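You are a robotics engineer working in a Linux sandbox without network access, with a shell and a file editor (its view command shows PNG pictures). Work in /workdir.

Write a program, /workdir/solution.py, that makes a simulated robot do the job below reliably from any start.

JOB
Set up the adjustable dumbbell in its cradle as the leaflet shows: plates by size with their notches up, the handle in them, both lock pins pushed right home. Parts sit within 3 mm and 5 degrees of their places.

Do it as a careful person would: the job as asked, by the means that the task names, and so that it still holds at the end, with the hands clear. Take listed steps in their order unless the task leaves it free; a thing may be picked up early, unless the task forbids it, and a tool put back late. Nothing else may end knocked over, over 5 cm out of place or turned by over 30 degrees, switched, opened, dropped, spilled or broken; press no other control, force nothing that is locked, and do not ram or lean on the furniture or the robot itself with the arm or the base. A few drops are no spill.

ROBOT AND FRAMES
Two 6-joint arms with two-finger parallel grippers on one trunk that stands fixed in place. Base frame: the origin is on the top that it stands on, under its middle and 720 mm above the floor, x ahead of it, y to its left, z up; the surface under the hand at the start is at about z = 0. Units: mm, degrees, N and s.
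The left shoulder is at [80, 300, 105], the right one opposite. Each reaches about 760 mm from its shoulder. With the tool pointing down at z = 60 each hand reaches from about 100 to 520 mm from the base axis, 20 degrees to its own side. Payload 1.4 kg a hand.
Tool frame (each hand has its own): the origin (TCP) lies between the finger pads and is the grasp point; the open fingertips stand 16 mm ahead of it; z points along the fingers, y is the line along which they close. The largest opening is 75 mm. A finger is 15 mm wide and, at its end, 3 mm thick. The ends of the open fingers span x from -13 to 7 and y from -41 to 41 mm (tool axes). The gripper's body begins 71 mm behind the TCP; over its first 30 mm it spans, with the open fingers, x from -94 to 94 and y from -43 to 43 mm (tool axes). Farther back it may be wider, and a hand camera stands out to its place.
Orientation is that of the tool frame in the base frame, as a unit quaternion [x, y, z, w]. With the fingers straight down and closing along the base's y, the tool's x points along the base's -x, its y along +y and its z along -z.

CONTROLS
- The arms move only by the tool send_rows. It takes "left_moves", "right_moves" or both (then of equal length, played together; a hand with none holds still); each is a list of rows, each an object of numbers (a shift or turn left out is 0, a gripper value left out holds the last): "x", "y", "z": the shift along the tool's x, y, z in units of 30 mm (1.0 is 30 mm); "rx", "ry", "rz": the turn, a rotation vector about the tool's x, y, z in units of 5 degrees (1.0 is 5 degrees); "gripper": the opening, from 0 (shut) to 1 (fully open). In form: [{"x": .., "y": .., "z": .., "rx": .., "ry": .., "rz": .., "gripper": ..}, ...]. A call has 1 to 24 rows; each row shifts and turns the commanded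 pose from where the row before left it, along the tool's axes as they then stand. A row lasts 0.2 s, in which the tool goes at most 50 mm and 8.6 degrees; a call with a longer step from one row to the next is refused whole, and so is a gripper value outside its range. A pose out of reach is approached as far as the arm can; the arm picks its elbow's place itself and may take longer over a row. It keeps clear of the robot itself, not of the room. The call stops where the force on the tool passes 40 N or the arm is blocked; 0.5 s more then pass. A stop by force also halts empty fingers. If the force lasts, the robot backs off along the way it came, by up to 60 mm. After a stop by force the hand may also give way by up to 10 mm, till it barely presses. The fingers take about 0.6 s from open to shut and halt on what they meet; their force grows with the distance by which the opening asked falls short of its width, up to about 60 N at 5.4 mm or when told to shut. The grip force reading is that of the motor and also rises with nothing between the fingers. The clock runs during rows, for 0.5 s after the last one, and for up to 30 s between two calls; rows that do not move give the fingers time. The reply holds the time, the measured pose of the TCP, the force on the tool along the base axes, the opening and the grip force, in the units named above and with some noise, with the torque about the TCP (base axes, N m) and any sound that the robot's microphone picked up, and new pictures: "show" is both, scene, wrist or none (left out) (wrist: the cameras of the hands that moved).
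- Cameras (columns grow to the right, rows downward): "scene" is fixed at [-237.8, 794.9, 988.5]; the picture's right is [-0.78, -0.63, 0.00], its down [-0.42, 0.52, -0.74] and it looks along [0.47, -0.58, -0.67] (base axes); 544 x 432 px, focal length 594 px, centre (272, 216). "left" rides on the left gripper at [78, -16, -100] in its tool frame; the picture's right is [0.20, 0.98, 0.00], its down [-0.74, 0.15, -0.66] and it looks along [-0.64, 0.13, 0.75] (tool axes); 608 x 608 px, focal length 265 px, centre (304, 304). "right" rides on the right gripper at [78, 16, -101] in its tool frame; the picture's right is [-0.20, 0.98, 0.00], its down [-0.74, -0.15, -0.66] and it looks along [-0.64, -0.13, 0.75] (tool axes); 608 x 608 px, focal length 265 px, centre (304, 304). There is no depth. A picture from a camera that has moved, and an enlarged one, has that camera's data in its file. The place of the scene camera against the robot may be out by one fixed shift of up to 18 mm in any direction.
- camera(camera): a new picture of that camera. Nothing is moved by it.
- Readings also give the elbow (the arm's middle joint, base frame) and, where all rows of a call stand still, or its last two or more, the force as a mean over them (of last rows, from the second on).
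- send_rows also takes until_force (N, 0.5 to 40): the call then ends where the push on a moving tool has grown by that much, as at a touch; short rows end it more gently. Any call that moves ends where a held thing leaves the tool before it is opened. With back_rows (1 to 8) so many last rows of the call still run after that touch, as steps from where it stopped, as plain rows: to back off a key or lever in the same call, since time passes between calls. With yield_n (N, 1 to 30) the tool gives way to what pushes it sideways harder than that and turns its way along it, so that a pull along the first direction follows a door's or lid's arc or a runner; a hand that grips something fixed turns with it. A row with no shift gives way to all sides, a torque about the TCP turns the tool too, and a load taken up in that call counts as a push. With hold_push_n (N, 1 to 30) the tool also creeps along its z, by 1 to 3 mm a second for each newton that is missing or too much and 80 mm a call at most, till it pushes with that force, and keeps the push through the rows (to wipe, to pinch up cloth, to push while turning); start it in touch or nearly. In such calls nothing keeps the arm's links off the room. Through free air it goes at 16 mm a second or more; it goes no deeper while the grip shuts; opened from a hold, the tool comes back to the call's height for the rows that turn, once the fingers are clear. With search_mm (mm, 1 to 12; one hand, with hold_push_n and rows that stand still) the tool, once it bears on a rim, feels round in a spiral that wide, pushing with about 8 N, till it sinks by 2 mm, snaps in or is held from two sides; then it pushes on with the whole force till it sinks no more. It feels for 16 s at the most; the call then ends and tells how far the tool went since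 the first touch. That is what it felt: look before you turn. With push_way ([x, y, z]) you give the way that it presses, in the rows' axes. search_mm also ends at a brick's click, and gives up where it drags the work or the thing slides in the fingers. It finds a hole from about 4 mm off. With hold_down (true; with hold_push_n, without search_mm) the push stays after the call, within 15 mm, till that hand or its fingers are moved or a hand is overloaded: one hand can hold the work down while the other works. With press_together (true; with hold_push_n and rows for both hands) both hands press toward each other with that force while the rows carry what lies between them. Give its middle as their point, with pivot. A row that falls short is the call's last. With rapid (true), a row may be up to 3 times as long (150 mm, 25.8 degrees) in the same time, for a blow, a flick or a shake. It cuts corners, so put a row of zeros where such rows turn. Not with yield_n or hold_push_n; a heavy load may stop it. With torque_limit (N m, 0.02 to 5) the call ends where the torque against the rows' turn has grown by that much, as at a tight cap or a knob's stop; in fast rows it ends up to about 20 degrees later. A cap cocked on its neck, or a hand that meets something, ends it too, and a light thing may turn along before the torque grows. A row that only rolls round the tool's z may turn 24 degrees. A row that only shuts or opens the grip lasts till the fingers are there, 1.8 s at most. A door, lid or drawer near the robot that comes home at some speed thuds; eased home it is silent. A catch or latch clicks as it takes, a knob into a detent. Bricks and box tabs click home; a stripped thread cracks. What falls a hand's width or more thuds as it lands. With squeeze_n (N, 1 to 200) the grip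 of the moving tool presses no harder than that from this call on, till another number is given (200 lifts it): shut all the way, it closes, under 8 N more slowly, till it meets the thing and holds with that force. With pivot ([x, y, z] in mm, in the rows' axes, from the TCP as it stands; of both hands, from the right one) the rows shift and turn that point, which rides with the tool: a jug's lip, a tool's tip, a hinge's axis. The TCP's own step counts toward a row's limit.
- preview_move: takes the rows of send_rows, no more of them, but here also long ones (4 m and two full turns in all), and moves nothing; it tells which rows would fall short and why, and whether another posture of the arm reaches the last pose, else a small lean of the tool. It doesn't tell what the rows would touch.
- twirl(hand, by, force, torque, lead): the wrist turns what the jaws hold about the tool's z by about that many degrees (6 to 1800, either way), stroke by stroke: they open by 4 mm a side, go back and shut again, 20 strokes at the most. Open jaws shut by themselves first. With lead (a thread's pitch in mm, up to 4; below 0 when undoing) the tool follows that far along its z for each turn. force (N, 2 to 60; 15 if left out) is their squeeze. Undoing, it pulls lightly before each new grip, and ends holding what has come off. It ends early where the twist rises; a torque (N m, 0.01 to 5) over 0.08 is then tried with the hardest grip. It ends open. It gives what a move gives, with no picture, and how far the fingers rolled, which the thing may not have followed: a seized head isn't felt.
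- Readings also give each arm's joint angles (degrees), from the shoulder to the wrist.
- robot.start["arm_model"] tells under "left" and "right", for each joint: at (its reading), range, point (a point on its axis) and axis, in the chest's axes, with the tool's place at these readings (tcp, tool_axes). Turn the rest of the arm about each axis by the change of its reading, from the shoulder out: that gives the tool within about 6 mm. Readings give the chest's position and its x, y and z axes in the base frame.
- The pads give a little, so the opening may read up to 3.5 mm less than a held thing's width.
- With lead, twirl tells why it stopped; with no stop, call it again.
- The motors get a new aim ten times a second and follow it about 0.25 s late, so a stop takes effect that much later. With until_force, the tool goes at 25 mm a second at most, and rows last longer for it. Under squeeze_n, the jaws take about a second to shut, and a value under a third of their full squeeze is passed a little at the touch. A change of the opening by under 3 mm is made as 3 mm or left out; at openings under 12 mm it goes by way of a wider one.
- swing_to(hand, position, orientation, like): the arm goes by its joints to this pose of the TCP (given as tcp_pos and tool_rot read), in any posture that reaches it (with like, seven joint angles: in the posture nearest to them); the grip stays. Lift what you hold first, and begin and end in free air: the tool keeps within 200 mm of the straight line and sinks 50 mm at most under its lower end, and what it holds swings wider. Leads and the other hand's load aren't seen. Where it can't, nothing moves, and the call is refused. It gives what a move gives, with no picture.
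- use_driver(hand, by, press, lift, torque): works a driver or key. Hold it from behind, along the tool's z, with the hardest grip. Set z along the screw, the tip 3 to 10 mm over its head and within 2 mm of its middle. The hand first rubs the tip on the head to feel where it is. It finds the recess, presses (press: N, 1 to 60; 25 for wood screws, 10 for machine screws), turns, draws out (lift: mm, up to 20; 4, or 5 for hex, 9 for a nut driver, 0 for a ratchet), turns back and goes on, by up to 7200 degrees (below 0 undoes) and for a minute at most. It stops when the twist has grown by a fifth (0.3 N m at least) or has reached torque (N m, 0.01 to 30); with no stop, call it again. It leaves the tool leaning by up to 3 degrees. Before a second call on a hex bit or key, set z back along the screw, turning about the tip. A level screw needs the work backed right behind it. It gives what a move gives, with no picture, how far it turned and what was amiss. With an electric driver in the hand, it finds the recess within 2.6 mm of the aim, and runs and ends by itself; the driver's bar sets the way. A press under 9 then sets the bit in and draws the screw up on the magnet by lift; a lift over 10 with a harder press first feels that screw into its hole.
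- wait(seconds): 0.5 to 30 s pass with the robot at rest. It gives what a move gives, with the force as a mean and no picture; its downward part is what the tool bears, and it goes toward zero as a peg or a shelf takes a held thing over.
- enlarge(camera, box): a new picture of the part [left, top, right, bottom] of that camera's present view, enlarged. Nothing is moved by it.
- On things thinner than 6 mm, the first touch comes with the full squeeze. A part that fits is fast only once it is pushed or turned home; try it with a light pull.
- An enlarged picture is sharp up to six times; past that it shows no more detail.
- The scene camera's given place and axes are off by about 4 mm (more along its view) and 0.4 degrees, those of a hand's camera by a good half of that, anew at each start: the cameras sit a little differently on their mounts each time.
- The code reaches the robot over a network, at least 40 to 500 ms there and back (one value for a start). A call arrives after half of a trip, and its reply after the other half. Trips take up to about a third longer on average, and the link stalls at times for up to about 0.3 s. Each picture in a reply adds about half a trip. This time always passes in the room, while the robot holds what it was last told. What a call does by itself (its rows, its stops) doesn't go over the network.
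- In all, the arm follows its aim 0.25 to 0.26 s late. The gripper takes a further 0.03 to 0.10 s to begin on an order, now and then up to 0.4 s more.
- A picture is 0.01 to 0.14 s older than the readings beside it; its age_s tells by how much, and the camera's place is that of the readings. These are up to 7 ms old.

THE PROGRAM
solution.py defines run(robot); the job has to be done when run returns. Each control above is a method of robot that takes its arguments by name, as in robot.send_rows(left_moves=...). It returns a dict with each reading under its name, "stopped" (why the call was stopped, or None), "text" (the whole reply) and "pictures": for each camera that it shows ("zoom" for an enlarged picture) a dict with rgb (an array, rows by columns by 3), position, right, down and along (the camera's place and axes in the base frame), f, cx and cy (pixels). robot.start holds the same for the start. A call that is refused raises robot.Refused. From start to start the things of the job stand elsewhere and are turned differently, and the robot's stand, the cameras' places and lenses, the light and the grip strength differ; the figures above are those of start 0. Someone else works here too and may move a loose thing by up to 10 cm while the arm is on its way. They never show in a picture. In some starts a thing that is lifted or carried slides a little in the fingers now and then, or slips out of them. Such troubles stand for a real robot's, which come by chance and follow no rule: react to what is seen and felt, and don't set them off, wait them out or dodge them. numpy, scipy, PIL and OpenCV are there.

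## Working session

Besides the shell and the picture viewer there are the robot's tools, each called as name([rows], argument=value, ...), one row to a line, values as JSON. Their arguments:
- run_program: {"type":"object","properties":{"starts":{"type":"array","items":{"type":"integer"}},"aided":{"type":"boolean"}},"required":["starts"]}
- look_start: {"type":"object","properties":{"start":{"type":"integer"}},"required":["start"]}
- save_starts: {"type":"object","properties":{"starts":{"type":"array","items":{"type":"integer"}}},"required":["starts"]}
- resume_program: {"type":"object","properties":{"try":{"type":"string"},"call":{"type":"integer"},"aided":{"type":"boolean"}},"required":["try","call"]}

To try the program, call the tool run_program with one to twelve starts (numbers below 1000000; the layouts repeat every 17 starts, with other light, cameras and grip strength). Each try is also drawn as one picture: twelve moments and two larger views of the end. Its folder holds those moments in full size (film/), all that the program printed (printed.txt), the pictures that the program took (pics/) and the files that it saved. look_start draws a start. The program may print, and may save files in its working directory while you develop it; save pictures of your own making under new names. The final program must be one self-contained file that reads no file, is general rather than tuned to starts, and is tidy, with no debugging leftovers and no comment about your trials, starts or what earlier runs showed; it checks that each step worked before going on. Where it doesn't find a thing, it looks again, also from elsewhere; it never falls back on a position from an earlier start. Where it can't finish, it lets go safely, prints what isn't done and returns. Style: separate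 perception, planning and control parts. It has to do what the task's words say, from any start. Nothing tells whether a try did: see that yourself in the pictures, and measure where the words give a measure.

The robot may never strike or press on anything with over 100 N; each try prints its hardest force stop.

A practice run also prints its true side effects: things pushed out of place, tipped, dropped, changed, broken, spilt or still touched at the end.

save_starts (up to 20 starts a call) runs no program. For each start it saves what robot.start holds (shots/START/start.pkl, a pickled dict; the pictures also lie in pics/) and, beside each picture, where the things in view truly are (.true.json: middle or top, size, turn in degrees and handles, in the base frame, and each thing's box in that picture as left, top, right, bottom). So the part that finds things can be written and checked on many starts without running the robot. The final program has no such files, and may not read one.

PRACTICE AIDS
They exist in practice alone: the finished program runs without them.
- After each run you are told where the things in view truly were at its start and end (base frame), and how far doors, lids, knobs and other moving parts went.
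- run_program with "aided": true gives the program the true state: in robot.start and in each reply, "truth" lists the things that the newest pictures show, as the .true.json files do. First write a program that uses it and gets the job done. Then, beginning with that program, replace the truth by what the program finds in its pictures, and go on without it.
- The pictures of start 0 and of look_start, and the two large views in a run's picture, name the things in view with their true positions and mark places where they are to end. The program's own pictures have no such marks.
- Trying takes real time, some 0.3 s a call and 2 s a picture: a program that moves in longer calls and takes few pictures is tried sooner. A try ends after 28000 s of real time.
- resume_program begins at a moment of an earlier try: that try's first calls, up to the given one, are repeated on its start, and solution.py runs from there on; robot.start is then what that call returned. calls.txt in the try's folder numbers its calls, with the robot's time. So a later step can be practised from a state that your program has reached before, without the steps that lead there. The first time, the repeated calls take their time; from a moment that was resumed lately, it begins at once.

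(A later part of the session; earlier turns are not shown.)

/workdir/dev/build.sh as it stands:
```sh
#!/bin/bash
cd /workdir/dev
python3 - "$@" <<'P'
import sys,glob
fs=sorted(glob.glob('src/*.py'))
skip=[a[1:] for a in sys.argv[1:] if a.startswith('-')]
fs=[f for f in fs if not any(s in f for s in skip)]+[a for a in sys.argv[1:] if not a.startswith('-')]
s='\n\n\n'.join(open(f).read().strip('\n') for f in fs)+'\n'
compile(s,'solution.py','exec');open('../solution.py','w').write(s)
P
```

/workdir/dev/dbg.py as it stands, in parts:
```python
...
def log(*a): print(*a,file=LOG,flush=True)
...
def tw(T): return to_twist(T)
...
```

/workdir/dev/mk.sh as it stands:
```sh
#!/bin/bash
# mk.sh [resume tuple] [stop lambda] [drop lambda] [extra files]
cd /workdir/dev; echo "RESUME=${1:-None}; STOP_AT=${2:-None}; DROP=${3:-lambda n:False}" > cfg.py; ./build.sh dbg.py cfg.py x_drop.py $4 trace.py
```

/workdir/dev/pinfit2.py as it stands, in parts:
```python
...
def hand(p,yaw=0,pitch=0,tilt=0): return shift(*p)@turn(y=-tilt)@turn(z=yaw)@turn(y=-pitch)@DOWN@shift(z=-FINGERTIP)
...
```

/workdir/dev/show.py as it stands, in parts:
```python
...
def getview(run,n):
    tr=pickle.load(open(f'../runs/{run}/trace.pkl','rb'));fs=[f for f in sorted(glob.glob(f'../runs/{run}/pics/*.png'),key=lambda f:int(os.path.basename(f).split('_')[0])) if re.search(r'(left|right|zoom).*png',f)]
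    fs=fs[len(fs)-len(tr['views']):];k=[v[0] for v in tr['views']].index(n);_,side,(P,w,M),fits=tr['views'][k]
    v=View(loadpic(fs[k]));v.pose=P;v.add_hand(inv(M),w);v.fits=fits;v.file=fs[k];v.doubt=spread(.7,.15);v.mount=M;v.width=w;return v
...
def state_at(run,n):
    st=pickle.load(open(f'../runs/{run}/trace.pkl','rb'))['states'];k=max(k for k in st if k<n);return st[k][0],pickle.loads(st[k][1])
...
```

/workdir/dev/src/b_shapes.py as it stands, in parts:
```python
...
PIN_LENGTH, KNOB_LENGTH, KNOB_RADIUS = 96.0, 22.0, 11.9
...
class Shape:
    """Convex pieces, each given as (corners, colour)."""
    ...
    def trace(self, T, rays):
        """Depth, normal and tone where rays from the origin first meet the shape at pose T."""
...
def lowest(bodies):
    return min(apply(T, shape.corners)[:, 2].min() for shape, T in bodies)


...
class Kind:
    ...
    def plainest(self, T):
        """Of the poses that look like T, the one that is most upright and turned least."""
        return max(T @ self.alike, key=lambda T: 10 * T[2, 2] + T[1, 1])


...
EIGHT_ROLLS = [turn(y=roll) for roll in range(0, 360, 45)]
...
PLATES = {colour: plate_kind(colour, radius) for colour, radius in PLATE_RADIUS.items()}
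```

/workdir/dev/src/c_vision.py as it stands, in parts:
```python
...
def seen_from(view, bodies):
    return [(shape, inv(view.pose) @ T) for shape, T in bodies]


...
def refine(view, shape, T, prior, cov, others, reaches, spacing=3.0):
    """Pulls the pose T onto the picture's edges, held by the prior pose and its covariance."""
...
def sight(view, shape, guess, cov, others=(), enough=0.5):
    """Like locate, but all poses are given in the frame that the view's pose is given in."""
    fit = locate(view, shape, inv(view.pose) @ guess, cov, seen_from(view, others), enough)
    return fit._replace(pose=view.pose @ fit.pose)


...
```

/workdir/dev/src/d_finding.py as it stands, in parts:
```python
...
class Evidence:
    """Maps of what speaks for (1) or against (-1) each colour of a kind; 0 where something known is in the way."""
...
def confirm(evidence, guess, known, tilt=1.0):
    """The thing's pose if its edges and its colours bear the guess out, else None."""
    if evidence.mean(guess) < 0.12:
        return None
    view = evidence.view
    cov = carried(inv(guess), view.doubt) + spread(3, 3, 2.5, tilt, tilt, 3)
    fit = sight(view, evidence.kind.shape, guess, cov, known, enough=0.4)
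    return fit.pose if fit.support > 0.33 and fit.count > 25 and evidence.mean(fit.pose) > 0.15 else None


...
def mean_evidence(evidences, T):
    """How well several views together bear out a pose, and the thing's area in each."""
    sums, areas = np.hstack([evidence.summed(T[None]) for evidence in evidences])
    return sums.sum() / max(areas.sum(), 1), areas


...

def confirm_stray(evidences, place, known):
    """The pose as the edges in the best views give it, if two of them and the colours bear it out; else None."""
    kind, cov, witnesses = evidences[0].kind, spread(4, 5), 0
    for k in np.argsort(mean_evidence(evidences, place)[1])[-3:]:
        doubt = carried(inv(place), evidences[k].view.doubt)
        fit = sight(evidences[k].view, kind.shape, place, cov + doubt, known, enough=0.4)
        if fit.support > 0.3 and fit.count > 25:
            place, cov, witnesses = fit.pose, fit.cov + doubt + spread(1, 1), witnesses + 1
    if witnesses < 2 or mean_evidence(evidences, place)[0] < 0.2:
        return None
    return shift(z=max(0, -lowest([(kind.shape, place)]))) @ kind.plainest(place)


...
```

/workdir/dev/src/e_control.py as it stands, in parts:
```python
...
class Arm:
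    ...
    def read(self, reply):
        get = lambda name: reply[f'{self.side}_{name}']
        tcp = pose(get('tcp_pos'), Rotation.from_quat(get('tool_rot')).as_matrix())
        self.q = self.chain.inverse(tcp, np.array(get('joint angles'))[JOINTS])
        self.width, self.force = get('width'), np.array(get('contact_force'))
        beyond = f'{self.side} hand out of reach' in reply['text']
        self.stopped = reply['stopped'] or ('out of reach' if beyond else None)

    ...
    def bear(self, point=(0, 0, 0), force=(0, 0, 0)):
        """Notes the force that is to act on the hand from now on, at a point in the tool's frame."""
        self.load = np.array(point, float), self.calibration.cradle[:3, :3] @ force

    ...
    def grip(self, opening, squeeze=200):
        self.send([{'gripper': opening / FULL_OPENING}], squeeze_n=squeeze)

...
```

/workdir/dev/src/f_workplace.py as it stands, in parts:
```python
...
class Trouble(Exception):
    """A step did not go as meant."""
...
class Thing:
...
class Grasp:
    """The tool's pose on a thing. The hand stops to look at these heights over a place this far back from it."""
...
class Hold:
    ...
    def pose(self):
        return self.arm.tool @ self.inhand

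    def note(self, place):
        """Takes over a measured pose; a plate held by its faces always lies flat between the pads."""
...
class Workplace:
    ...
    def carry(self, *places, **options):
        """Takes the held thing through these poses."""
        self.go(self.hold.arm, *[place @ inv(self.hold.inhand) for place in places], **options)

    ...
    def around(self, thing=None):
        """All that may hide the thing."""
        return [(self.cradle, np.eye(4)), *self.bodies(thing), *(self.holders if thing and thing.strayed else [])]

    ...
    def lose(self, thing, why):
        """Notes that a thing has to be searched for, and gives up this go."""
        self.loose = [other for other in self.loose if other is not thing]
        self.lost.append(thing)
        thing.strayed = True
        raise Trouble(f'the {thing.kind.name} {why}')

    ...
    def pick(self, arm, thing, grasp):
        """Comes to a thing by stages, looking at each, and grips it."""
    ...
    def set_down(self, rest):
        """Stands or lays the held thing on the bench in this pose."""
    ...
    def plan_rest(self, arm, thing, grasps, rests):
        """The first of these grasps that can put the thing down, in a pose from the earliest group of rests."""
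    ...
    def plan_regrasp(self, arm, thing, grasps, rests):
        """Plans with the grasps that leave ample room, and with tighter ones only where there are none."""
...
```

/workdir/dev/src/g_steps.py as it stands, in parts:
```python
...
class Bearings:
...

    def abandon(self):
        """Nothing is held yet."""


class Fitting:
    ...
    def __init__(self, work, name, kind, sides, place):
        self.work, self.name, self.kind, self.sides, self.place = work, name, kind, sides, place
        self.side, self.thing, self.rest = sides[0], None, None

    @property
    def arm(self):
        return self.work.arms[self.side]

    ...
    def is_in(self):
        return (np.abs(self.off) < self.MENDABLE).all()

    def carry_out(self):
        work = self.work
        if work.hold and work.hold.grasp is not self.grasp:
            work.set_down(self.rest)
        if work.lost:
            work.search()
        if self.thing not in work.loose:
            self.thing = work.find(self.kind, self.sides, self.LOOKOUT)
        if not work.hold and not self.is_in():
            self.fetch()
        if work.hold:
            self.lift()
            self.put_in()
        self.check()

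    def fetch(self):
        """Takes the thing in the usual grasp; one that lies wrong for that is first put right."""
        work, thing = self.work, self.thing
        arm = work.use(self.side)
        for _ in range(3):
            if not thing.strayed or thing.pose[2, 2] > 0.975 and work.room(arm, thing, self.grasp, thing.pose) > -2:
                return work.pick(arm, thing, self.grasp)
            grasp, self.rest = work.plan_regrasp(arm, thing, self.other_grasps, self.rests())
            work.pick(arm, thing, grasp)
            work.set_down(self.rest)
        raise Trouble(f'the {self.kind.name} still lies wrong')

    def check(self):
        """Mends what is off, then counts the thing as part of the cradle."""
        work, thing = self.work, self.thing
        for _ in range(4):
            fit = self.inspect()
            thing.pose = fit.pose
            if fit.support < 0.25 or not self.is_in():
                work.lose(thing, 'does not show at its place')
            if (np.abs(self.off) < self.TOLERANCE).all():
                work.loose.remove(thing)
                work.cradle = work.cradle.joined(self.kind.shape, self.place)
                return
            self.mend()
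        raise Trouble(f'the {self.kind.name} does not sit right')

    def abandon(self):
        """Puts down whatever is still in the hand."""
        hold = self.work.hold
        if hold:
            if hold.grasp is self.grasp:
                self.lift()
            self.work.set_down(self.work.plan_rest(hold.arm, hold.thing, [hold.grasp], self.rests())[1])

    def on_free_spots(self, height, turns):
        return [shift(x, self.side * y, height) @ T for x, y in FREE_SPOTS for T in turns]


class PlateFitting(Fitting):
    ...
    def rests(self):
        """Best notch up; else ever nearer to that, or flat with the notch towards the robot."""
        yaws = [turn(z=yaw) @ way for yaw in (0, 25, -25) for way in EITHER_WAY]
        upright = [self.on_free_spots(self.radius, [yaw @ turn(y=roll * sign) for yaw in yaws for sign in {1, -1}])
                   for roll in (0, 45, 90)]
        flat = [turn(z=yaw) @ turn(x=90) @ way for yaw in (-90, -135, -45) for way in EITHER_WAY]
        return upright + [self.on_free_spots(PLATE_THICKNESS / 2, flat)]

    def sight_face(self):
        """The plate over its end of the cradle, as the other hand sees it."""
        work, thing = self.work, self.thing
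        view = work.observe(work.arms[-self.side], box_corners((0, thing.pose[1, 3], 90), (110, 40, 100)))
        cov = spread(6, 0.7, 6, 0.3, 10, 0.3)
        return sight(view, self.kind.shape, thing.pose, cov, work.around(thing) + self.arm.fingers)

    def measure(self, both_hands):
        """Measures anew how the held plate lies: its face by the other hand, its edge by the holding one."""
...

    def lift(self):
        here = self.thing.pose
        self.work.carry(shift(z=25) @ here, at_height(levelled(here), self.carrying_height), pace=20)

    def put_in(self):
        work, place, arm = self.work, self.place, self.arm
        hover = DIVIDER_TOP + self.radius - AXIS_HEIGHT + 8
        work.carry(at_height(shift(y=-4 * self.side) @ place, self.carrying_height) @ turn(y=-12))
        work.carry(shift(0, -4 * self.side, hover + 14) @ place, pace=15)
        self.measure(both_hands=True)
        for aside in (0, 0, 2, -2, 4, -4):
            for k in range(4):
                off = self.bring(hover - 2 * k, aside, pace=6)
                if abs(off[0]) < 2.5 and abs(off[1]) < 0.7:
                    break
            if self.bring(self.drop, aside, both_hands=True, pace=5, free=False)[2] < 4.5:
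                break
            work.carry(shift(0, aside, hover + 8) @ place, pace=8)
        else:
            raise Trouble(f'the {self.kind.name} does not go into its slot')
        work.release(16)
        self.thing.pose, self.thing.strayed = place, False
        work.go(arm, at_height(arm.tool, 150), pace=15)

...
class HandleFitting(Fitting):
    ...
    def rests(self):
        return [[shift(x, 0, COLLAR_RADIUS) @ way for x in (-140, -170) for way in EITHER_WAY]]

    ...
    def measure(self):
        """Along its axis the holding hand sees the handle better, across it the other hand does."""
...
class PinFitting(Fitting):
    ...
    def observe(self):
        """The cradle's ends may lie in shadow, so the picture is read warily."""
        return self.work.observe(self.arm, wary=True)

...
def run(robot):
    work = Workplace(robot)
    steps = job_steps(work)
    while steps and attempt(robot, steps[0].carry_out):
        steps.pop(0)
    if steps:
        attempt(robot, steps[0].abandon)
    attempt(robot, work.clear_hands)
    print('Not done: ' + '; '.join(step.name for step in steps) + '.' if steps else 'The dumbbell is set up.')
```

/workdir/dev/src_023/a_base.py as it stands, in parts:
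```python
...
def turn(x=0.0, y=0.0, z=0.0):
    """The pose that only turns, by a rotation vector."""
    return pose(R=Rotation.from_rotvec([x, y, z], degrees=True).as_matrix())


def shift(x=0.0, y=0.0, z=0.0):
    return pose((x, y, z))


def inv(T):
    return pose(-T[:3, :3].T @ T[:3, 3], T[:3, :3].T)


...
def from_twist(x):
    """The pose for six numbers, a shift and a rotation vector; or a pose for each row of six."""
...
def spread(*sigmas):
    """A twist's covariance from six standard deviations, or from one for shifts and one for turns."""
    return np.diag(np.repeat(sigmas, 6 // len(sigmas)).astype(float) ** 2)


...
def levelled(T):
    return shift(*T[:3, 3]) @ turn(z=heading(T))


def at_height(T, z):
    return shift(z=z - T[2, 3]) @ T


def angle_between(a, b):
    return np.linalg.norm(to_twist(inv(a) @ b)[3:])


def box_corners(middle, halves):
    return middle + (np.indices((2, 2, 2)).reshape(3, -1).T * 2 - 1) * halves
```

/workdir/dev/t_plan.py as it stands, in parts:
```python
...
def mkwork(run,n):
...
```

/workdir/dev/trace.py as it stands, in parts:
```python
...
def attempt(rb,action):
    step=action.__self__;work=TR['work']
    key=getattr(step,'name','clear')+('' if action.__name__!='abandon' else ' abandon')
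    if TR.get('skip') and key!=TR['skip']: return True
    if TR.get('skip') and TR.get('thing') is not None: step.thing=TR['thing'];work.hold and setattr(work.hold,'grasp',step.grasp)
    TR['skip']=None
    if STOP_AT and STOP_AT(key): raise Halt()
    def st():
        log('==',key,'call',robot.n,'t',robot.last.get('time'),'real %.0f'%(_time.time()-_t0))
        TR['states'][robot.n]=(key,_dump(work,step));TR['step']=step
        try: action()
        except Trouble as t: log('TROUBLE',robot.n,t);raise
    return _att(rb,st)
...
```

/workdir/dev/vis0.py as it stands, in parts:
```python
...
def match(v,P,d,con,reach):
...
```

View /tmp/a.png

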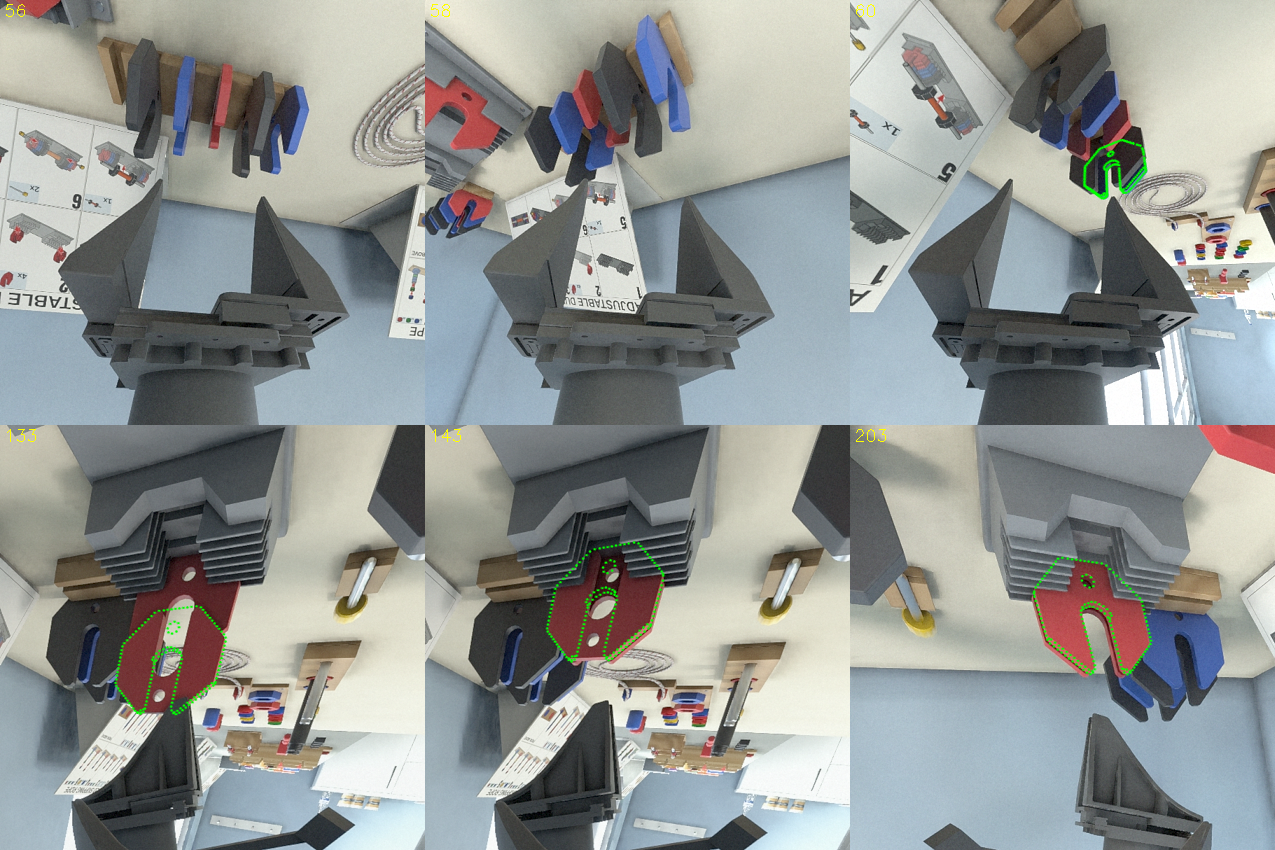

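```bash
cd /workdir/dev && export OMP_NUM_THREADS=1 && cat > t_roll.py <<'P'
from t_plan import *
import glob
def cases(pat):
    for L in sorted(glob.glob(f'../runs/{pat}/log.txt')):
        run=L.split('/')[2]
        for l in open(L):
            m=re.match(r" stray (\d+) (\w+) plate (\d) \(array\(\[(.*?)\]\).*true-est (.*)'",l)
            if m: yield run,int(m[1]),m[2],int(m[3]),from_twist(eval(m[4])),m[5]
def load(run,n,k):
    tr=pickle.load(open(f'../runs/{run}/trace.pkl','rb'));ns=[v[0] for v in tr['views'] if v[0]<=n][-k:]
    return [getview(run,i) for i in ns],mkwork(run,n-1)
if __name__=='__main__':
  for pat in sys.argv[1:]:
    for run,n,col,k,T,tru in cases(pat):
        views,w=load(run,n,k);kind=PLATES[col];t=Thing(kind,T);t.strayed=True
        known=[b for b in w.around(t) if not(b[0] is kind.shape and np.linalg.norm(b[1][:3,3]-T[:3,3])<20)]
        S=np.zeros((8,2));t0=time.time()
        for v in views:
            for r in range(8):
                P=inv(v.pose)@T@EIGHT_ROLLS[r];f=refine(v,kind.shape,P,P,spread(1.5,1.5),seen_from(v,known),(4,3,2))
                S[r]+=f.support*f.count,f.count
        ev=[Evidence(v,kind,known,True) for v in views]
        print(run,n,col,T[:3,3].round(),'tilt %d'%np.degrees(np.arccos(T[2,2])),tru[-12:],'|',(S[:,0]/S[:,1]*100).round(),(S[:,0]-.3*S[:,1]).round(),np.array([mean_evidence(ev,T@R)[0]*100 for R in EIGHT_ROLLS]).round())
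P
python3 -W ignore t_roll.py '029*' '026*' > /tmp/f.txt & python3 -W ignore t_roll.py '027*' > /tmp/u.txt; wait; cat /tmp/f.txt /tmp/u.txt
```

```text
029_start404 242 black [106. 333.  55.] tilt 0 7] y-90.0 t0 | [64. 47. 44. 49. 48. 44. 55. 46.] [181.  96.  79.  96.  96. 100. 161.  85.] [61. 49. 50. 49. 52. 50. 49. 48.]
029_start405 284 black [  98. -367.   55.] tilt 1 2] y-89.0 t0 | [69. 50. 46. 53. 56. 52. 52. 49.] [183. 106.  81.  98. 110. 105. 117.  92.] [63. 52. 52. 51. 53. 52. 51. 51.]
029_start407 268 black [  22. -220.   18.] tilt 76 ] y-90.0 t91 | [22. 23. 21. 20. 17. 18. 19. 22.] [-28. -25. -33. -37. -54. -45. -42. -30.] [54. 48. 48. 45. 45. 45. 46. 50.]
029_start407 277 black [  18. -222.   11.] tilt 89 ] y-90.0 t91 | [54. 42. 40. 43. 39. 38. 37. 37.] [135.  66.  58.  71.  49.  44.  39.  39.] [57. 43. 46. 43. 42. 42. 42. 43.]
029_start412 60 red [ 99. 295.  45.] tilt 178 4] y-89.0 t0 | [57. 54. 49. 42. 58. 46. 49. 52.] [89. 83. 74. 38. 93. 59. 66. 65.] [50. 47. 42. 39. 50. 44. 46. 49.]
029_start412 183 red [  96. -293.   45.] tilt 2 2] y-90.0 t0 | [53. 41. 46. 49. 50. 46. 44. 37.] [75. 39. 58. 57. 63. 51. 56. 24.] [53. 47. 48. 50. 51. 49. 47. 43.]
026_start306 174 blue [ 105. -218.   50.] tilt 0 5] y-90.0 t0 | [65. 50. 47. 52. 54. 57. 49. 42.] [138.  81.  72.  76.  90. 105.  87.  47.] [62. 52. 53. 55. 55. 54. 52. 49.]
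026_start306 296 black [ 101. -367.   56.] tilt 0 8] y-91.0 t0 | [72. 54. 52. 59. 63. 54. 55. 53.] [190. 121. 111. 121. 139. 114. 133. 107.] [69. 55. 55. 55. 56. 55. 55. 55.]
026_start307 282 black [ -55. -356.    8.] tilt 87 ] y136.0 t90 | [56. 46. 39. 39. 42. 44. 50. 53.] [50. 31. 20. 18. 23. 26. 37. 41.] [73. 64. 63. 64. 64. 64. 64. 64.]
026_start307 305 black [ -17. -285.    6.] tilt 89 ] y107.0 t90 | [63. 49. 47. 47. 48. 46. 48. 50.] [212. 122. 109. 111. 112. 105. 112. 127.] [68. 51. 50. 51. 51. 51. 51. 53.]
027_start311 39 red [141. 133.  17.] tilt 106  y104.0 t107 | [70. 48. 43. 48. 48. 48. 47. 50.] [190.  90.  65.  85.  88.  91.  80.  93.] [85. 70. 67. 68. 71. 70. 70. 71.]
027_start312 39 red [166. 198.  38.] tilt 90 ] y-74.0 t90 | [71. 53. 48. 49. 45. 41. 47. 50.] [108.  60.  55.  57.  41.  35.  52.  57.] [68. 59. 59. 58. 56. 54. 58. 59.]
027_start313 40 red [110. 197.  56.] tilt 27 ] y-90.0 t26 | [50. 34. 30. 34. 37. 34. 30. 35.] [57. 13.  0. 11. 21. 11.  1. 17.] [78. 73. 72. 71. 71. 71. 69. 73.]
027_start315 39 red [326. 225.  41.] tilt 175 2] y-89.0 t0 | [45. 38. 30. 26. 44. 40. 38. 42.] [ 51.  29.   2. -12.  44.  33.  24.  36.] [40. 38. 35. 38. 40. 40. 41. 41.]
027_start315 39 blue [110. 382.  46.] tilt 4 6] y-90.0 t0 | [65. 48. 48. 56. 58. 59. 42. 37.] [57. 30. 35. 39. 43. 47. 21. 10.] [18. 11. 11. 11. 12. 12.  9.  6.]
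027_start316 39 red [138.  87.   6.] tilt 91  y-108.0 t90 | [66. 50. 46. 44. 45. 49. 48. 49.] [181. 100.  79.  69.  74.  91.  85.  95.] [82. 67. 63. 64. 65. 64. 64. 66.]
027_start317 48 red [149. 108.   5.] tilt 90 4] y50.0 t90 | [79. 56. 54. 55. 54. 52. 53. 57.] [251. 131. 124. 129. 122. 113. 118. 149.] [76. 64. 63. 62. 61. 59. 62. 65.]
027_start318 39 red [ -4. 261.   6.] tilt 89 5] y43.0 t90 | [66. 50. 48. 47. 45. 45. 44. 49.] [83. 45. 42. 41. 35. 34. 33. 43.] [87. 80. 79. 77. 78. 77. 80. 81.]
027_start318 119 red [ 160. -126.    6.] tilt 89  y-167.0 t90 | [64. 45. 43. 41. 41. 40. 42. 43.] [165.  77.  64.  56.  55.  49.  57.  66.] [77. 55. 53. 52. 52. 52. 52. 54.]
027_start318 150 red [ -48. -322.    6.] tilt 89  y-171.0 t90 | [69. 48. 47. 45. 47. 47. 48. 51.] [178.  78.  76.  68.  80.  74.  80.  94.] [85. 68. 64. 64. 64. 63. 65. 68.]
027_start318 278 blue [127. 370.  49.] tilt 1 8] y-91.0 t0 | [61. 45. 47. 50. 54. 55. 48. 42.] [110.  66.  65.  62.  83.  98.  81.  43.] [55. 44. 44. 43. 45. 44. 44. 42.]
027_start318 341 blue [ 169. -316.   18.] tilt 95 .1] y0.0 t95 | [64. 42. 38. 39. 48. 42. 42. 41.] [126.  47.  31.  34.  67.  44.  39.  36.] [49. 44. 41. 43. 46. 45. 45. 45.]
```

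```bash
cd /workdir/dev && export OMP_NUM_THREADS=1 && cat > t_roll2.py <<'P'
from t_roll import *
for run in sys.argv[1:]:
    tr=pickle.load(open(f'../runs/{run}/trace.pkl','rb'));out={}
    for n,side,_,fits in tr['views']:
        key,d=state_at(run,n)
        if not key.startswith('seat') or side in key or not fits: continue
        col,T,sup=fits[0]
        if abs(T[0,3])>30 or col not in PLATES or abs(T[1,3])>170: continue
        v=getview(run,n)
        if v.f<300: continue
        known=[(Shape(d['pieces']),np.eye(4))];S=[]
        for r in range(8):
            P=inv(v.pose)@T@EIGHT_ROLLS[r];f=refine(v,PLATES[col].shape,P,P,spread(1.5,1.5),seen_from(v,known),(4,3,2));S.append(f.support)
        m=round(100*(S[0]-max(S[1:])));out.setdefault('hover' if T[2,3]>90 else 'low' if T[2,3]>64 else 'in',[]).append(m)
        if m<3: print(run,n,key[7:],T[2,3].round(),(np.array(S)*100).round())
    print(run,out)
P
python3 -W ignore t_roll2.py 029_start412 029_start401 > /tmp/f.txt & python3 -W ignore t_roll2.py 029_start40{2,8} > /tmp/u.txt; wait; cat /tmp/f.txt /tmp/u.txt
```

```text
029_start412 133 red plate in slot 5 of the left end 107.0 [36. 32. 37. 33. 48. 32. 35. 30.]
029_start412 138 red plate in slot 5 of the left end 77.0 [34. 32. 39. 38. 44. 38. 32. 24.]
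029_start412 143 red plate in slot 5 of the left end 61.0 [42. 45. 52. 47. 63. 56. 45. 28.]
029_start412 240 blue plate in slot 3 of the left end 76.0 [33. 23. 31. 27. 37. 30. 29. 20.]
029_start412 328 black plate in slot 1 of the left end 77.0 [51. 37. 36. 47. 53. 46. 42. 33.]
029_start412 333 black plate in slot 1 of the left end 61.0 [60. 43. 48. 55. 65. 53. 51. 39.]
029_start412 370 black plate in slot 1 of the right end 75.0 [41. 32. 31. 39. 45. 32. 39. 30.]
029_start412 {'hover': [8, -12, 17, 16, 14, 9, 14, 15, 10, 11, 9, 7], 'in': [13, 18, -22, 14, 19, 16, 12, 3, 20, 12, 7, -5, 10, 4], 'low': [-10, 8, 9, -4, 17, 11, 5, -2, 6, -4]}
029_start401 107 red plate in slot 5 of the right end 80.0 [32. 29. 19. 23. 31. 29. 29. 26.]
029_start401 156 blue plate in slot 3 of the left end 61.0 [47. 34. 38. 41. 55. 42. 38. 26.]
029_start401 245 black plate in slot 1 of the left end 75.0 [49. 32. 34. 43. 49. 40. 38. 29.]
029_start401 250 black plate in slot 1 of the left end 61.0 [55. 44. 40. 50. 61. 49. 48. 33.]
029_start401 291 black plate in slot 1 of the right end 75.0 [53. 36. 36. 45. 52. 46. 43. 34.]
029_start401 296 black plate in slot 1 of the right end 61.0 [67. 45. 50. 54. 66. 53. 49. 40.]
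029_start401 {'hover': [16, 5, 13, 13, 16, 9, 13, 16, 9, 13, 13, 5], 'in': [16, 15, 11, 19, 16, 15, -8, 17, 4, 16, -6, 5, 2], 'low': [11, 10, 1, 15, 5, 20, 5, 12, -1, 6, 1]}
029_start402 65 red plate in slot 5 of the left end 75.0 [36. 22. 29. 20. 35. 26. 27. 22.]
029_start402 247 black plate in slot 1 of the left end 73.0 [39. 28. 28. 35. 39. 37. 32. 33.]
029_start402 252 black plate in slot 1 of the left end 61.0 [62. 44. 36. 52. 63. 49. 42. 33.]
029_start402 289 black plate in slot 1 of the right end 76.0 [54. 36. 36. 45. 52. 45. 41. 32.]
029_start402 294 black plate in slot 1 of the right end 62.0 [68. 46. 48. 56. 65. 55. 50. 40.]
029_start402 {'hover': [12, 7, 18, 14, 9, 8, 17, 12, 12, 13, 7, 4], 'in': [17, 18, 10, 21, 19, 16, 8, 8, 20, 8, 19, -1, 9, 2], 'low': [0, 9, 16, 7, 19, 15, 17, 0, 10, 2]}
029_start408 246 black plate in slot 1 of the left end 61.0 [57. 35. 39. 44. 55. 43. 41. 31.]
029_start408 287 black plate in slot 1 of the right end 75.0 [56. 43. 37. 48. 55. 48. 47. 35.]
029_start408 292 black plate in slot 1 of the right end 62.0 [67. 49. 52. 55. 68. 56. 56. 44.]
029_start408 {'hover': [16, 8, 15, 15, 13, 10, 15, 13, 15, 15, 8, 5], 'low': [16, 9, 14, 13, 8, 17, 8, 6, 6, 5, 2], 'in': [12, 12, 9, 21, 15, 13, 6, 16, 10, 6, 2, 9, -1]}
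```

```bash
cd /workdir/dev && export OMP_NUM_THREADS=1 && python3 - <<'P'
s=open('src/d_finding.py').read()
s=s.replace('''def confirm_stray(evidences, place, known):''','''def truest_roll(views, shape, place, known):
    """Of the poses that give a plate the same outline, the one whose notch the edges bear out; in doubt, notch up."""
    def merit(T):
        fits = [refine(view, shape, guess, guess, spread(1.5, 1.5), seen_from(view, known), (4, 3, 2))
                for view in views for guess in [inv(view.pose) @ T]]
        return np.average([fit.support for fit in fits], weights=[fit.count + 1 for fit in fits]) + 0.025 * T[2, 2]
    return max(place @ EIGHT_ROLLS, key=merit)


def confirm_stray(evidences, place, known):''')
s=s.replace('''        return None
    return shift(z=max(0, -lowest([(kind.shape, place)]))) @ kind.plainest(place)
''','''        return None
    place = truest_roll([evidence.view for evidence in evidences], kind.shape, place, known)
    return shift(z=max(0, -lowest([(kind.shape, place)]))) @ kind.plainest(place)
''')
open('src/d_finding.py','w').write(s)
s=open('src/g_steps.py').read()
s=s.replace('''    def sight_face(self):
        """The plate over its end of the cradle, as the other hand sees it."""
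        work, thing = self.work, self.thing
        view = work.observe(work.arms[-self.side], box_corners((0, thing.pose[1, 3], 90), (110, 40, 100)))
        cov = spread(6, 0.7, 6, 0.3, 10, 0.3)
        return sight(view, self.kind.shape, thing.pose, cov, work.around(thing) + self.arm.fingers)
''','''    def face_view(self):
        """The plate over its end of the cradle, as the other hand sees it."""
        corners = box_corners((0, self.thing.pose[1, 3], 90), (110, 40, 100))
        return self.work.observe(self.work.arms[-self.side], corners)

    def sight_face(self):
        cov, others = spread(6, 0.7, 6, 0.3, 10, 0.3), self.work.around(self.thing) + self.arm.fingers
        return sight(self.face_view(), self.kind.shape, self.thing.pose, cov, others)

    def check_notch(self):
        """Where a fallen plate's notch points is hard to see from its edge; in the hand it shows its face."""
        work, thing = self.work, self.thing
        seen = truest_roll([self.face_view()], self.kind.shape, thing.pose, work.around(thing) + self.arm.fingers)
        if angle_between(seen, thing.pose) > 20:
            work.hold.note(seen)
            self.abandon()
            raise Trouble(f'the {self.kind.name} has its notch elsewhere')
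''')
s=s.replace('''        self.measure(both_hands=True)
        for aside in (0, 0, 2''','''        self.measure(both_hands=True)
        if self.thing.strayed:
            self.check_notch()
        for aside in (0, 0, 2''')
open('src/g_steps.py','w').write(s)
P
grep -B12 TROUBLE ../runs/029_start404/log.txt | cut -c1-170; grep "^==" ../runs/029_start408/log.txt | tail -5; for s in 410 411; do grep "sight.*yellow" ../runs/029_start$s/log.txt | awk '$7>100 && $7<170 || $8>100 && $8<170' | tail -1; done
```

```text
  go 228 l [-24.  98. 121.] err [-0.7  0.3 -0.  -0.3 -0.  -0.1] F [ 1.1 -1.6 -4.1] w 9.8 
  orient 229 r 0.49 572 
  sight 229 black 0.45 141 [-0.  97.7 69.8 -0.3 -0.  -0.1] true-est [-2.  -0.7  0.2] y-90.0 t0
  orient 230 l 0.47 472 
  sight 230 black 0.32 71 [-0.3 97.4 69.6 -0.3 -0.3 -0.1] true-est [-1.7 -0.4  0.4] y-90.0 t0
  grip 232 16 15.8 
  go 233 l [-27.  97. 150.] err [ 1.6 -1.1  2.8 -0.5 -0.7  0. ] F [-1.3  1.9 -1.2] w 15.8 
  orient 234 r 0.47 619 
  sight 234 black 0.48 142 [ 1.6 97.6 61.  -0.  -0.1 -0. ] true-est [-1.6  0.4  1. ] y-90.0 t0
== seat a black plate in slot 1 of the left end call 234 t None real 591
  go 235 l [141. 343. 145.] err [-1.4  1.4  5.2 -0.4 -0.5 -0. ] F [ 2.2 -0.2  1.1] w 26.8 
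  sight 236 black 0.15 145 [155.3 338.4  57.6  -0.1  -0.1  17.1] true-est [-50.3  -6.4  -0.6] y-90.0 t0
TROUBLE 236 the black plate is not where it was
== seat a black plate in slot 1 of the right end call 270 t None real 735
== lay the handle in the plates call 292 t None real 819
== push the left lock pin home call 388 t None real 1271
== push the right lock pin home call 429 t None real 1353
== clear call 498 t None real 1486
  sight 375 yellow 0.78 36 [ -0.1 158.8  36.   -0.    0.    0. ] true-est [-0.9 -1.8 -1. ] y-180.0 t90
  sight 387 yellow 0.86 36 [  0.5 158.6  35.9  -0.    0.   -0. ] true-est [ 0.5 -1.6 -0.9] y0.0 t90
```

```bash
cd /workdir/dev && L=../runs/029_start408/log.txt; grep "found" ../runs/029_start404/log.txt | head -3; awk '/== lay the handle/,/== push the left/' $L | grep -v orient | awk '/^  go/{g=$0;next} /sight/{k++; if(k%2==1) print substr(g,3,95) " | " substr($0,20,110)}' | tail -32 | sed 's/  */ /g' | cut -c1-175; for d in ../runs/029*; do grep "^==" $d/log.txt | awk '{c=$(NF-4)} /lay the handle/&&!h{h=c} /left lock/&&!l{l=c} /right lock/&&!r{r=c} /clear/{e=c} END{printf "%d/%d/%d  ", l-h,r-l,e-r}'; done
```

```text
 found red plate [[107.0, 179.0, 44.0, -0.0, -0.0, -1.0], [106.0, 294.0, 45.0, -0.0, 0.0, 0.0]]
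 found blue plate [[106.0, 256.0, 51.0, -0.0, 0.0, -1.0], [107.0, 371.0, 48.0, 0.0, 0.0, 1.0]]
 found black plate [[107.0, 217.0, 55.0, -0.0, 0.0, 0.0], [163.0, 355.0, 57.0, 0.0, 0.0, 28.0]]
go 293 r [-132. -73. 166.] err [ 1.1 -1.2 1. -0.1 -0.2 -0.3] F [0.4 0.3 0.5] w 74.7 | 0.53 343 [-167.1 -28.4 39.3 0.2 0.1 2.4] true-est [-0.9 -0.6 0.7] y-88.0 t0
go 297 r [-168. -29. 92.] err [ 0.3 -0.2 -1.3 0.2 0.1 -0.3] F [-0.1 0.3 1.3] w 59.7 | 0.50 279 [-166.5 -29. 39.8 0.4 -0.1 2.7] true-est [-1.5 0. 0.2] y-88.0 t0
go 304 r [ -1. -1. 172.] err [-2.6 2. 1. 0.4 -0. -0. ] F [-1.1 -1.5 -6. ] w 26.9 | 0.47 163 [ -1.7 4.1 169.9 0.5 -0. 0.3] true-est [-2.3 -0.1 1.1] y-90.0 t1
go 307 r [ 1. -0. 166.] err [ 0.8 -0.1 0.7 0.2 -0.1 -0.1] F [ 0. 1. -4.6] w 26.9 | 0.47 163 [ 3.8 1.8 164.1 -0.1 0. -0.1] true-est [-1.8 -0.8 0.9] y-90.0 t1
go 310 r [ 1. -0. 165.] err [-0.3 0.5 0.3 0. -0. 0.1] F [ 0.4 0.1 -5. ] w 26.9 | 0.47 165 [ 3.5 1.2 162.5 -0.5 -0. -0.1] true-est [-1.5 -1.2 1.5] y-91.0 t1
go 313 r [ 0. -0. 146.] err [ 0.5 -0.1 -2.1 -0.3 0.2 -0.1] F [ 1.5 1.5 -4.9] w 26.9 | 0.49 165 [ 3.3 1.7 141.2 -0.8 0.2 -0.2] true-est [-1.3 -0.7 0.8] y-91.0 t1
go 316 r [ 0. -0. 132.] err [-0. -0.5 -1.6 -0.1 0.1 0.1] F [ 0.1 0.6 -5.4] w 26.9 | 0.55 163 [ 2.3 1.5 126.8 -0.5 0.3 0.1] true-est [-2.3 -0.5 2.2] y-90.0 t1
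go 319 r [ 1. -0. 96.] err [ 0.3 -1.3 1.5 -0.1 0.3 -0.1] F [ 0.3 1.4 -4.8] w 26.9 | 0.56 151 [ 2.2 1.5 95.4 0. 0.5 0.2] true-est [-2.2 -0.5 1.6] y-90.0 t1
go 322 r [ 1. -1. 95.] err [-1.3 0.9 0.8 0.2 0.4 0.2] F [ 1.1 0.9 -6. ] w 26.9 | 0.59 151 [ 2.2 1.8 92.6 0.1 0.3 0. ] true-est [-2.2 -0.8 1.4] y-90.0 t1
go 325 r [ 1. -0. 94.] err [-0.5 0.4 1.2 0. -0.2 0.3] F [ 0.9 0.9 -4.8] w 26.9 | 0.59 150 [ 1.9 2.5 92.5 -0.2 -0.2 0.1] true-est [-1.9 -0.5 1.5] y-90.0 t1
go 328 r [ 0. -0. 93.] err [ 0.8 -0.7 -1.1 0.1 -0.3 -0. ] F [ 1.7 2.3 -5.6] w 26.9 | 0.60 150 [ 2. 2.6 89.1 0. -0.2 0.1] true-est [-2. -0.6 1.9] y-90.0 t1
go 331 r [ 0. -1. 75.] err [-0.6 1.5 9.9 0.1 -0.2 0.1] F [-2.6 -0.5 3.2] w 26.9 | 0.59 150 [ 2.3 3.1 82.9 0.8 -0.3 0.1] true-est [-2.3 -1.1 2.1] y-90.0 t1
go 334 r [ 0. -1. 96.] err [ 0. 0. -2.3 -0.2 0.2 0.2] F [-2.3 -0.9 -6.6] w 26.9 | 0.59 152 [ 2. 1.9 90.3 -0.3 0.2 -0. ] true-est [-2. -0.9 1.7] y-90.0 t1
go 337 r [ 0. -0. 95.] err [-0.4 0.5 -1.3 -0.1 0.2 0. ] F [ 1.5 1.2 -5.7] w 26.9 | 0.59 152 [ 2. 2. 90.4 -0.3 0.2 0. ] true-est [-2. -0. 1.6] y-90.0 t1
go 340 r [ 1. -0. 94.] err [-0.5 0.2 -0.8 -0.3 0.1 0.2] F [-0.2 1.7 -5.3] w 26.9 | 0.58 154 [ 2.1 1.8 90.5 -0.3 0.2 -0. ] true-est [-2.1 -0.8 1.5] y-90.0 t1
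go 343 r [ 1. -0. 93.] err [-0.6 0.4 0.3 -0.1 0.3 0.2] F [ 0.7 2.1 -6.1] w 26.9 | 0.59 154 [ 2. 2. 90.9 0. 0.2 0. ] true-est [-2. -1. 1.1] y-90.0 t1
go 346 r [ 0. -0. 75.] err [-0.5 -0.1 7.1 0.6 -0.5 -0.7] F [-1.2 0.6 0.1] w 26.9 | 0.59 137 [ 2.4 1.5 79.9 3.1 -0.8 -0.1] true-est [-2.4 -0.5 1.1] y-90.0 t4
go 349 r [ 0. -0. 96.] err [-1.5 -1. 2.1 0.1 0.1 0.3] F [-2.1 -2.4 -7.5] w 26.9 | 0.54 153 [ 2.1 -0.2 95.1 -0. -0.1 -0.3] true-est [-2.1 -0.8 1.9] y-90.0 t1
go 352 r [ 0. -0. 75.] err [-0.7 0.2 10.5 0.6 -0.5 -0.2] F [-0.7 -1. -1.5] w 26.9 | 0.59 162 [ 2.2 2.1 82.4 0.8 -0.7 -0.1] true-est [-2.2 -0.1 1.6] y-90.0 t2
go 355 r [ 0. 1. 96.] err [ 0.7 -1.3 -0.1 0.1 -0.2 0.1] F [-1.9 -0.9 -7.1] w 26.9 | 0.59 162 [ 2.3 2.6 92.2 0.1 -0. -0.1] true-est [-2.3 -0.6 1.8] y-90.0 t1
go 358 r [ 0. 1. 95.] err [-0.5 -0.2 0.9 -0. 0.1 0.2] F [ 0.3 0.8 -5.4] w 26.9 | 0.60 162 [ 2.2 2.7 92.7 -0.1 0.1 -0.2] true-est [-2.2 -0.7 1.3] y-90.0 t1
go 361 r [ 1. 1. 94.] err [ 0.4 -0.9 1.7 0.1 -0.1 0.1] F [ 0. 2.2 -6.3] w 26.9 | 0.60 162 [ 2.3 2.7 92.1 -0. -0. -0.1] true-est [-2.3 -0.7 1.9] y-90.0 t1
go 364 r [ 0. 1. 93.] err [-0. -0.2 1.6 0.1 -0.1 0.1] F [-1.6 0.6 -4.8] w 26.9 | 0.60 162 [ 2.4 2.7 91.9 -0.1 -0.1 -0.2] true-est [-2.4 -0.7 2.1] y-90.0 t1
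go 367 r [ 0. 1. 75.] err [-0.3 -0.2 8.1 -0.1 -0.1 -0.3] F [-3. -1.5 1.2] w 26.9 | 0.55 156 [ 2.4 2.2 80.7 2.1 -0.4 -0.1] true-est [-2.4 -0.2 2.3] y-90.0 t3
go 370 r [ 0. -1. 97.] err [-1. 1.4 -3.3 -0.2 0.6 0.3] F [-2.2 -1.7 -6.6] w 26.9 | 0.53 178 [ 1.9 1.8 89.3 -0.1 0.3 -0.1] true-est [-1.9 -0.8 1.7] y-90.0 t1
go 373 r [ 0. -1. 96.] err [ 0.9 -0.9 -2.1 -0.2 0.2 0.1] F [-0.5 -1.4 -6.5] w 26.9 | 0.54 154 [ 2.2 0.2 89.2 -0.5 0.2 -0.1] true-est [-2.2 -0.2 1.8] y-90.0 t1
go 376 r [ 0. -1. 95.] err [-0. -0.6 -1.2 -0.3 0.1 0.1] F [ 0.1 0.1 -6.9] w 26.9 | 0.55 154 [ 2.4 -0.4 90.9 -0.4 0. -0.2] true-est [-2.4 0.4 1.1] y-90.0 t1
go 379 r [ 0. -1. 76.] err [-0.1 -0.7 3.4 -0.1 -0.3 0.1] F [-2. 1.6 -4.7] w 26.9 | 0.53 153 [ 2.2 -0.3 76.3 -0.1 -0.3 -0.2] true-est [-2.2 0.3 0.7] y-90.0 t1
go 382 r [-0. -0. 62.] err [-0.5 -1.7 5.3 -0.3 -0.1 -0. ] F [-1.5 -0.2 -4.6] w 26.9 | 0.53 138 [ 2. -0.2 64.1 -0.4 -0.3 -0.5] true-est [-2. 0.2 1.9] y-90.0 t1
go 387 r [ -0. -0. 167.] err [ 2.7 -1. 1.4 0.4 -0.6 -0.4] F [-0.9 -2.1 -1.7] w 44.9 | 0.47 279 [ 0.3 -0.4 62.5 0.5 -0.1 0.1] true-est [-0.3 0.4 -0.5] y-90.0 t0
36/41/43  45/41/47  42/41/43  42/41/43  51/45/47  39/41/61  57/41/43  96/41/69  36/41/47  36/41/43  42/53/55  -375/0/609  
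```

```bash
cd /workdir/dev && export OMP_NUM_THREADS=1 && python3 - <<'P'
s=open('src/g_steps.py').read()
s=s.replace("        self.side, self.thing, self.rest = sides[0], None, None\n","        self.side, self.thing = sides[0], None\n")
s=s.replace('''is not self.grasp:
            work.set_down(self.rest)
''','''is not self.grasp:
            self.put_aside()
''')
s=s.replace('''        for _ in range(3):
            if not thing.strayed or''','''        for _ in range(4):
            if not thing.strayed or''')
s=s.replace('''            grasp, self.rest = work.plan_regrasp(arm, thing, self.other_grasps, self.rests())
            work.pick(arm, thing, grasp)
            work.set_down(self.rest)
''','''            grasp, rest = work.plan_regrasp(arm, thing, self.other_grasps, self.rests())
            work.pick(arm, thing, grasp)
            work.set_down(rest)
''')
old=s[s.index('''    def abandon(self):
        """Puts down whatever'''):s.index("    def on_free_spots")]
new='''    def put_aside(self):
        """Puts down whatever is still in the hand."""
        hold = self.work.hold
        if hold:
            hold.grasp = Grasp(inv(hold.inhand), hold.grasp.width, hold.grasp.opening)
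            self.work.set_down(self.work.plan_rest(hold.arm, hold.thing, [hold.grasp], self.rests())[1])

'''
s=s.replace(old,new).replace('self.abandon()','self.put_aside()').replace('def abandon','def put_aside').replace('.abandon)','.put_aside)')
s=s.replace('''    def lift(self):
        if self.is_in():
            self.work.carry(self.place @ shift(y=PIN_LENGTH + 25), pace=6, free=False)
        self.work.carry(shift(z=48) @ levelled(self.thing.pose), pace=10)
''','''    def draw_out(self):
        if self.work.hold and self.is_in():
            self.work.carry(self.place @ shift(y=PIN_LENGTH + 25), pace=6, free=False)

    def put_aside(self):
        self.draw_out()
        super().put_aside()

    def lift(self):
        self.draw_out()
        self.work.carry(at_height(levelled(self.thing.pose), max(60, self.thing.pose[2, 3] + 15)), pace=10)
''')
open('src/g_steps.py','w').write(s)
s=open('trace.py').read()
s=s.replace("action.__name__!='abandon'","action.__name__!='put_aside'")
open('trace.py','w').write(s)
P
cat > x_drop.py <<'P'
# dev only: fault injection. Scenarios are popped from /workdir/dev/queue
import random as _rd,os as _os
SC={}
for _f in sorted(_os.listdir('/workdir/dev/queue')):
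    try: _os.rename('/workdir/dev/queue/'+_f,'/workdir/dev/queue_done/'+_f)
    except OSError: continue
    SC=eval(open('/workdir/dev/queue_done/'+_f).read());break
log('SCENARIO',SC)
def _hit(s,what):
    for k,v in SC.items():
        if k in s.name and v[0]==what and not getattr(s,'hit',0): s.hit=1;return v[1:] or (0,)
def _letgo(s,op):
    log('DROP',robot.n,tw(s.thing.pose).round());s.arm.grip(op);robot.wait(seconds=1)
    h=s.work.hold;s.work.hold=None;s.arm.bear();s.work.lose(h.thing,'was dropped on purpose')
def _patch(C,op):
    lift,fetch=C.lift,C.fetch
    def lift2(s):
        a=_hit(s,'drop')
        if not a: return lift(s)
        here=s.thing.pose
        s.work.carry(shift(z=min(25,a[0][2]))@here,shift(*a[0][:3])@here@turn(*a[0][3:]),pace=20 if C is PlateFitting else 12);_letgo(s,op)
    def fetch2(s):
        a=_hit(s,'believe')
        if a: s.thing.pose=shift(*a[0][:3])@s.thing.pose@turn(*a[0][3:]);s.thing.strayed=a[1]
        return fetch(s)
    put=C.put_in
    def put2(s):
        a=_hit(s,'late')
        if a:
            if C is PinFitting: s.measure()
            else: s.work.carry(at_height(shift(*a[0][:3])@s.place,s.thing.pose[2,3]),pace=15)
            s.work.carry(shift(*a[0][:3])@s.place@turn(*a[0][3:]),pace=15);_letgo(s,op)
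        return put(s)
    C.lift,C.fetch,C.put_in=lift2,fetch2,put2
_patch(PlateFitting,16);_patch(HandleFitting,40);_patch(PinFitting,34)
P
mkdir -p queue queue_done; cat > q.py <<'P'
import sys,os,glob
for f in glob.glob('/workdir/dev/queue*/*'): os.remove(f)
for k,s in enumerate(sys.argv[1:]): eval(s);open('/workdir/dev/queue/%02d'%k,'w').write(s)
P
python3 q.py "{'6 of the left':('believe',(0,0,0,0,180,0),True),'5 of the left':('believe',(70,40,0,0,0,20),False)}" \
"{'6 of the left':('believe',(0,0,0,0,90,0),True),'5 of the left':('late',(4,3,70,0,-10,0))}" \
"{'6 of the left':('late',(0,-4,40,0,12,0)),'5 of the left':('late',(0,0,9,0,14,0))}" \
"{'6 of the left':('late',(40,20,100,0,-10,0)),'5 of the left':('late',(10,-8,60,0,0,0))}" \
"{'6 of the left':('drop',(6,4,80,3,-8,0)),'5 of the left':('drop',(-6,7,60,0,10,0))}" \
"{'6 of the left':('drop',(-8,-6,70,0,-15,0)),'5 of the left':('drop',(8,-6,90,2,-10,0))}" \
"{'6 of the left':('drop',(3,6,50,-3,-5,0)),'5 of the left':('drop',(-3,-8,100,0,-20,0))}" \
"{'6 of the left':('drop',(0,-7,100,0,-12,0)),'5 of the left':('late',(50,80,110,0,-6,0))}"
./mk.sh None "lambda k:'right end' in k"
```

```text
(no output)
```

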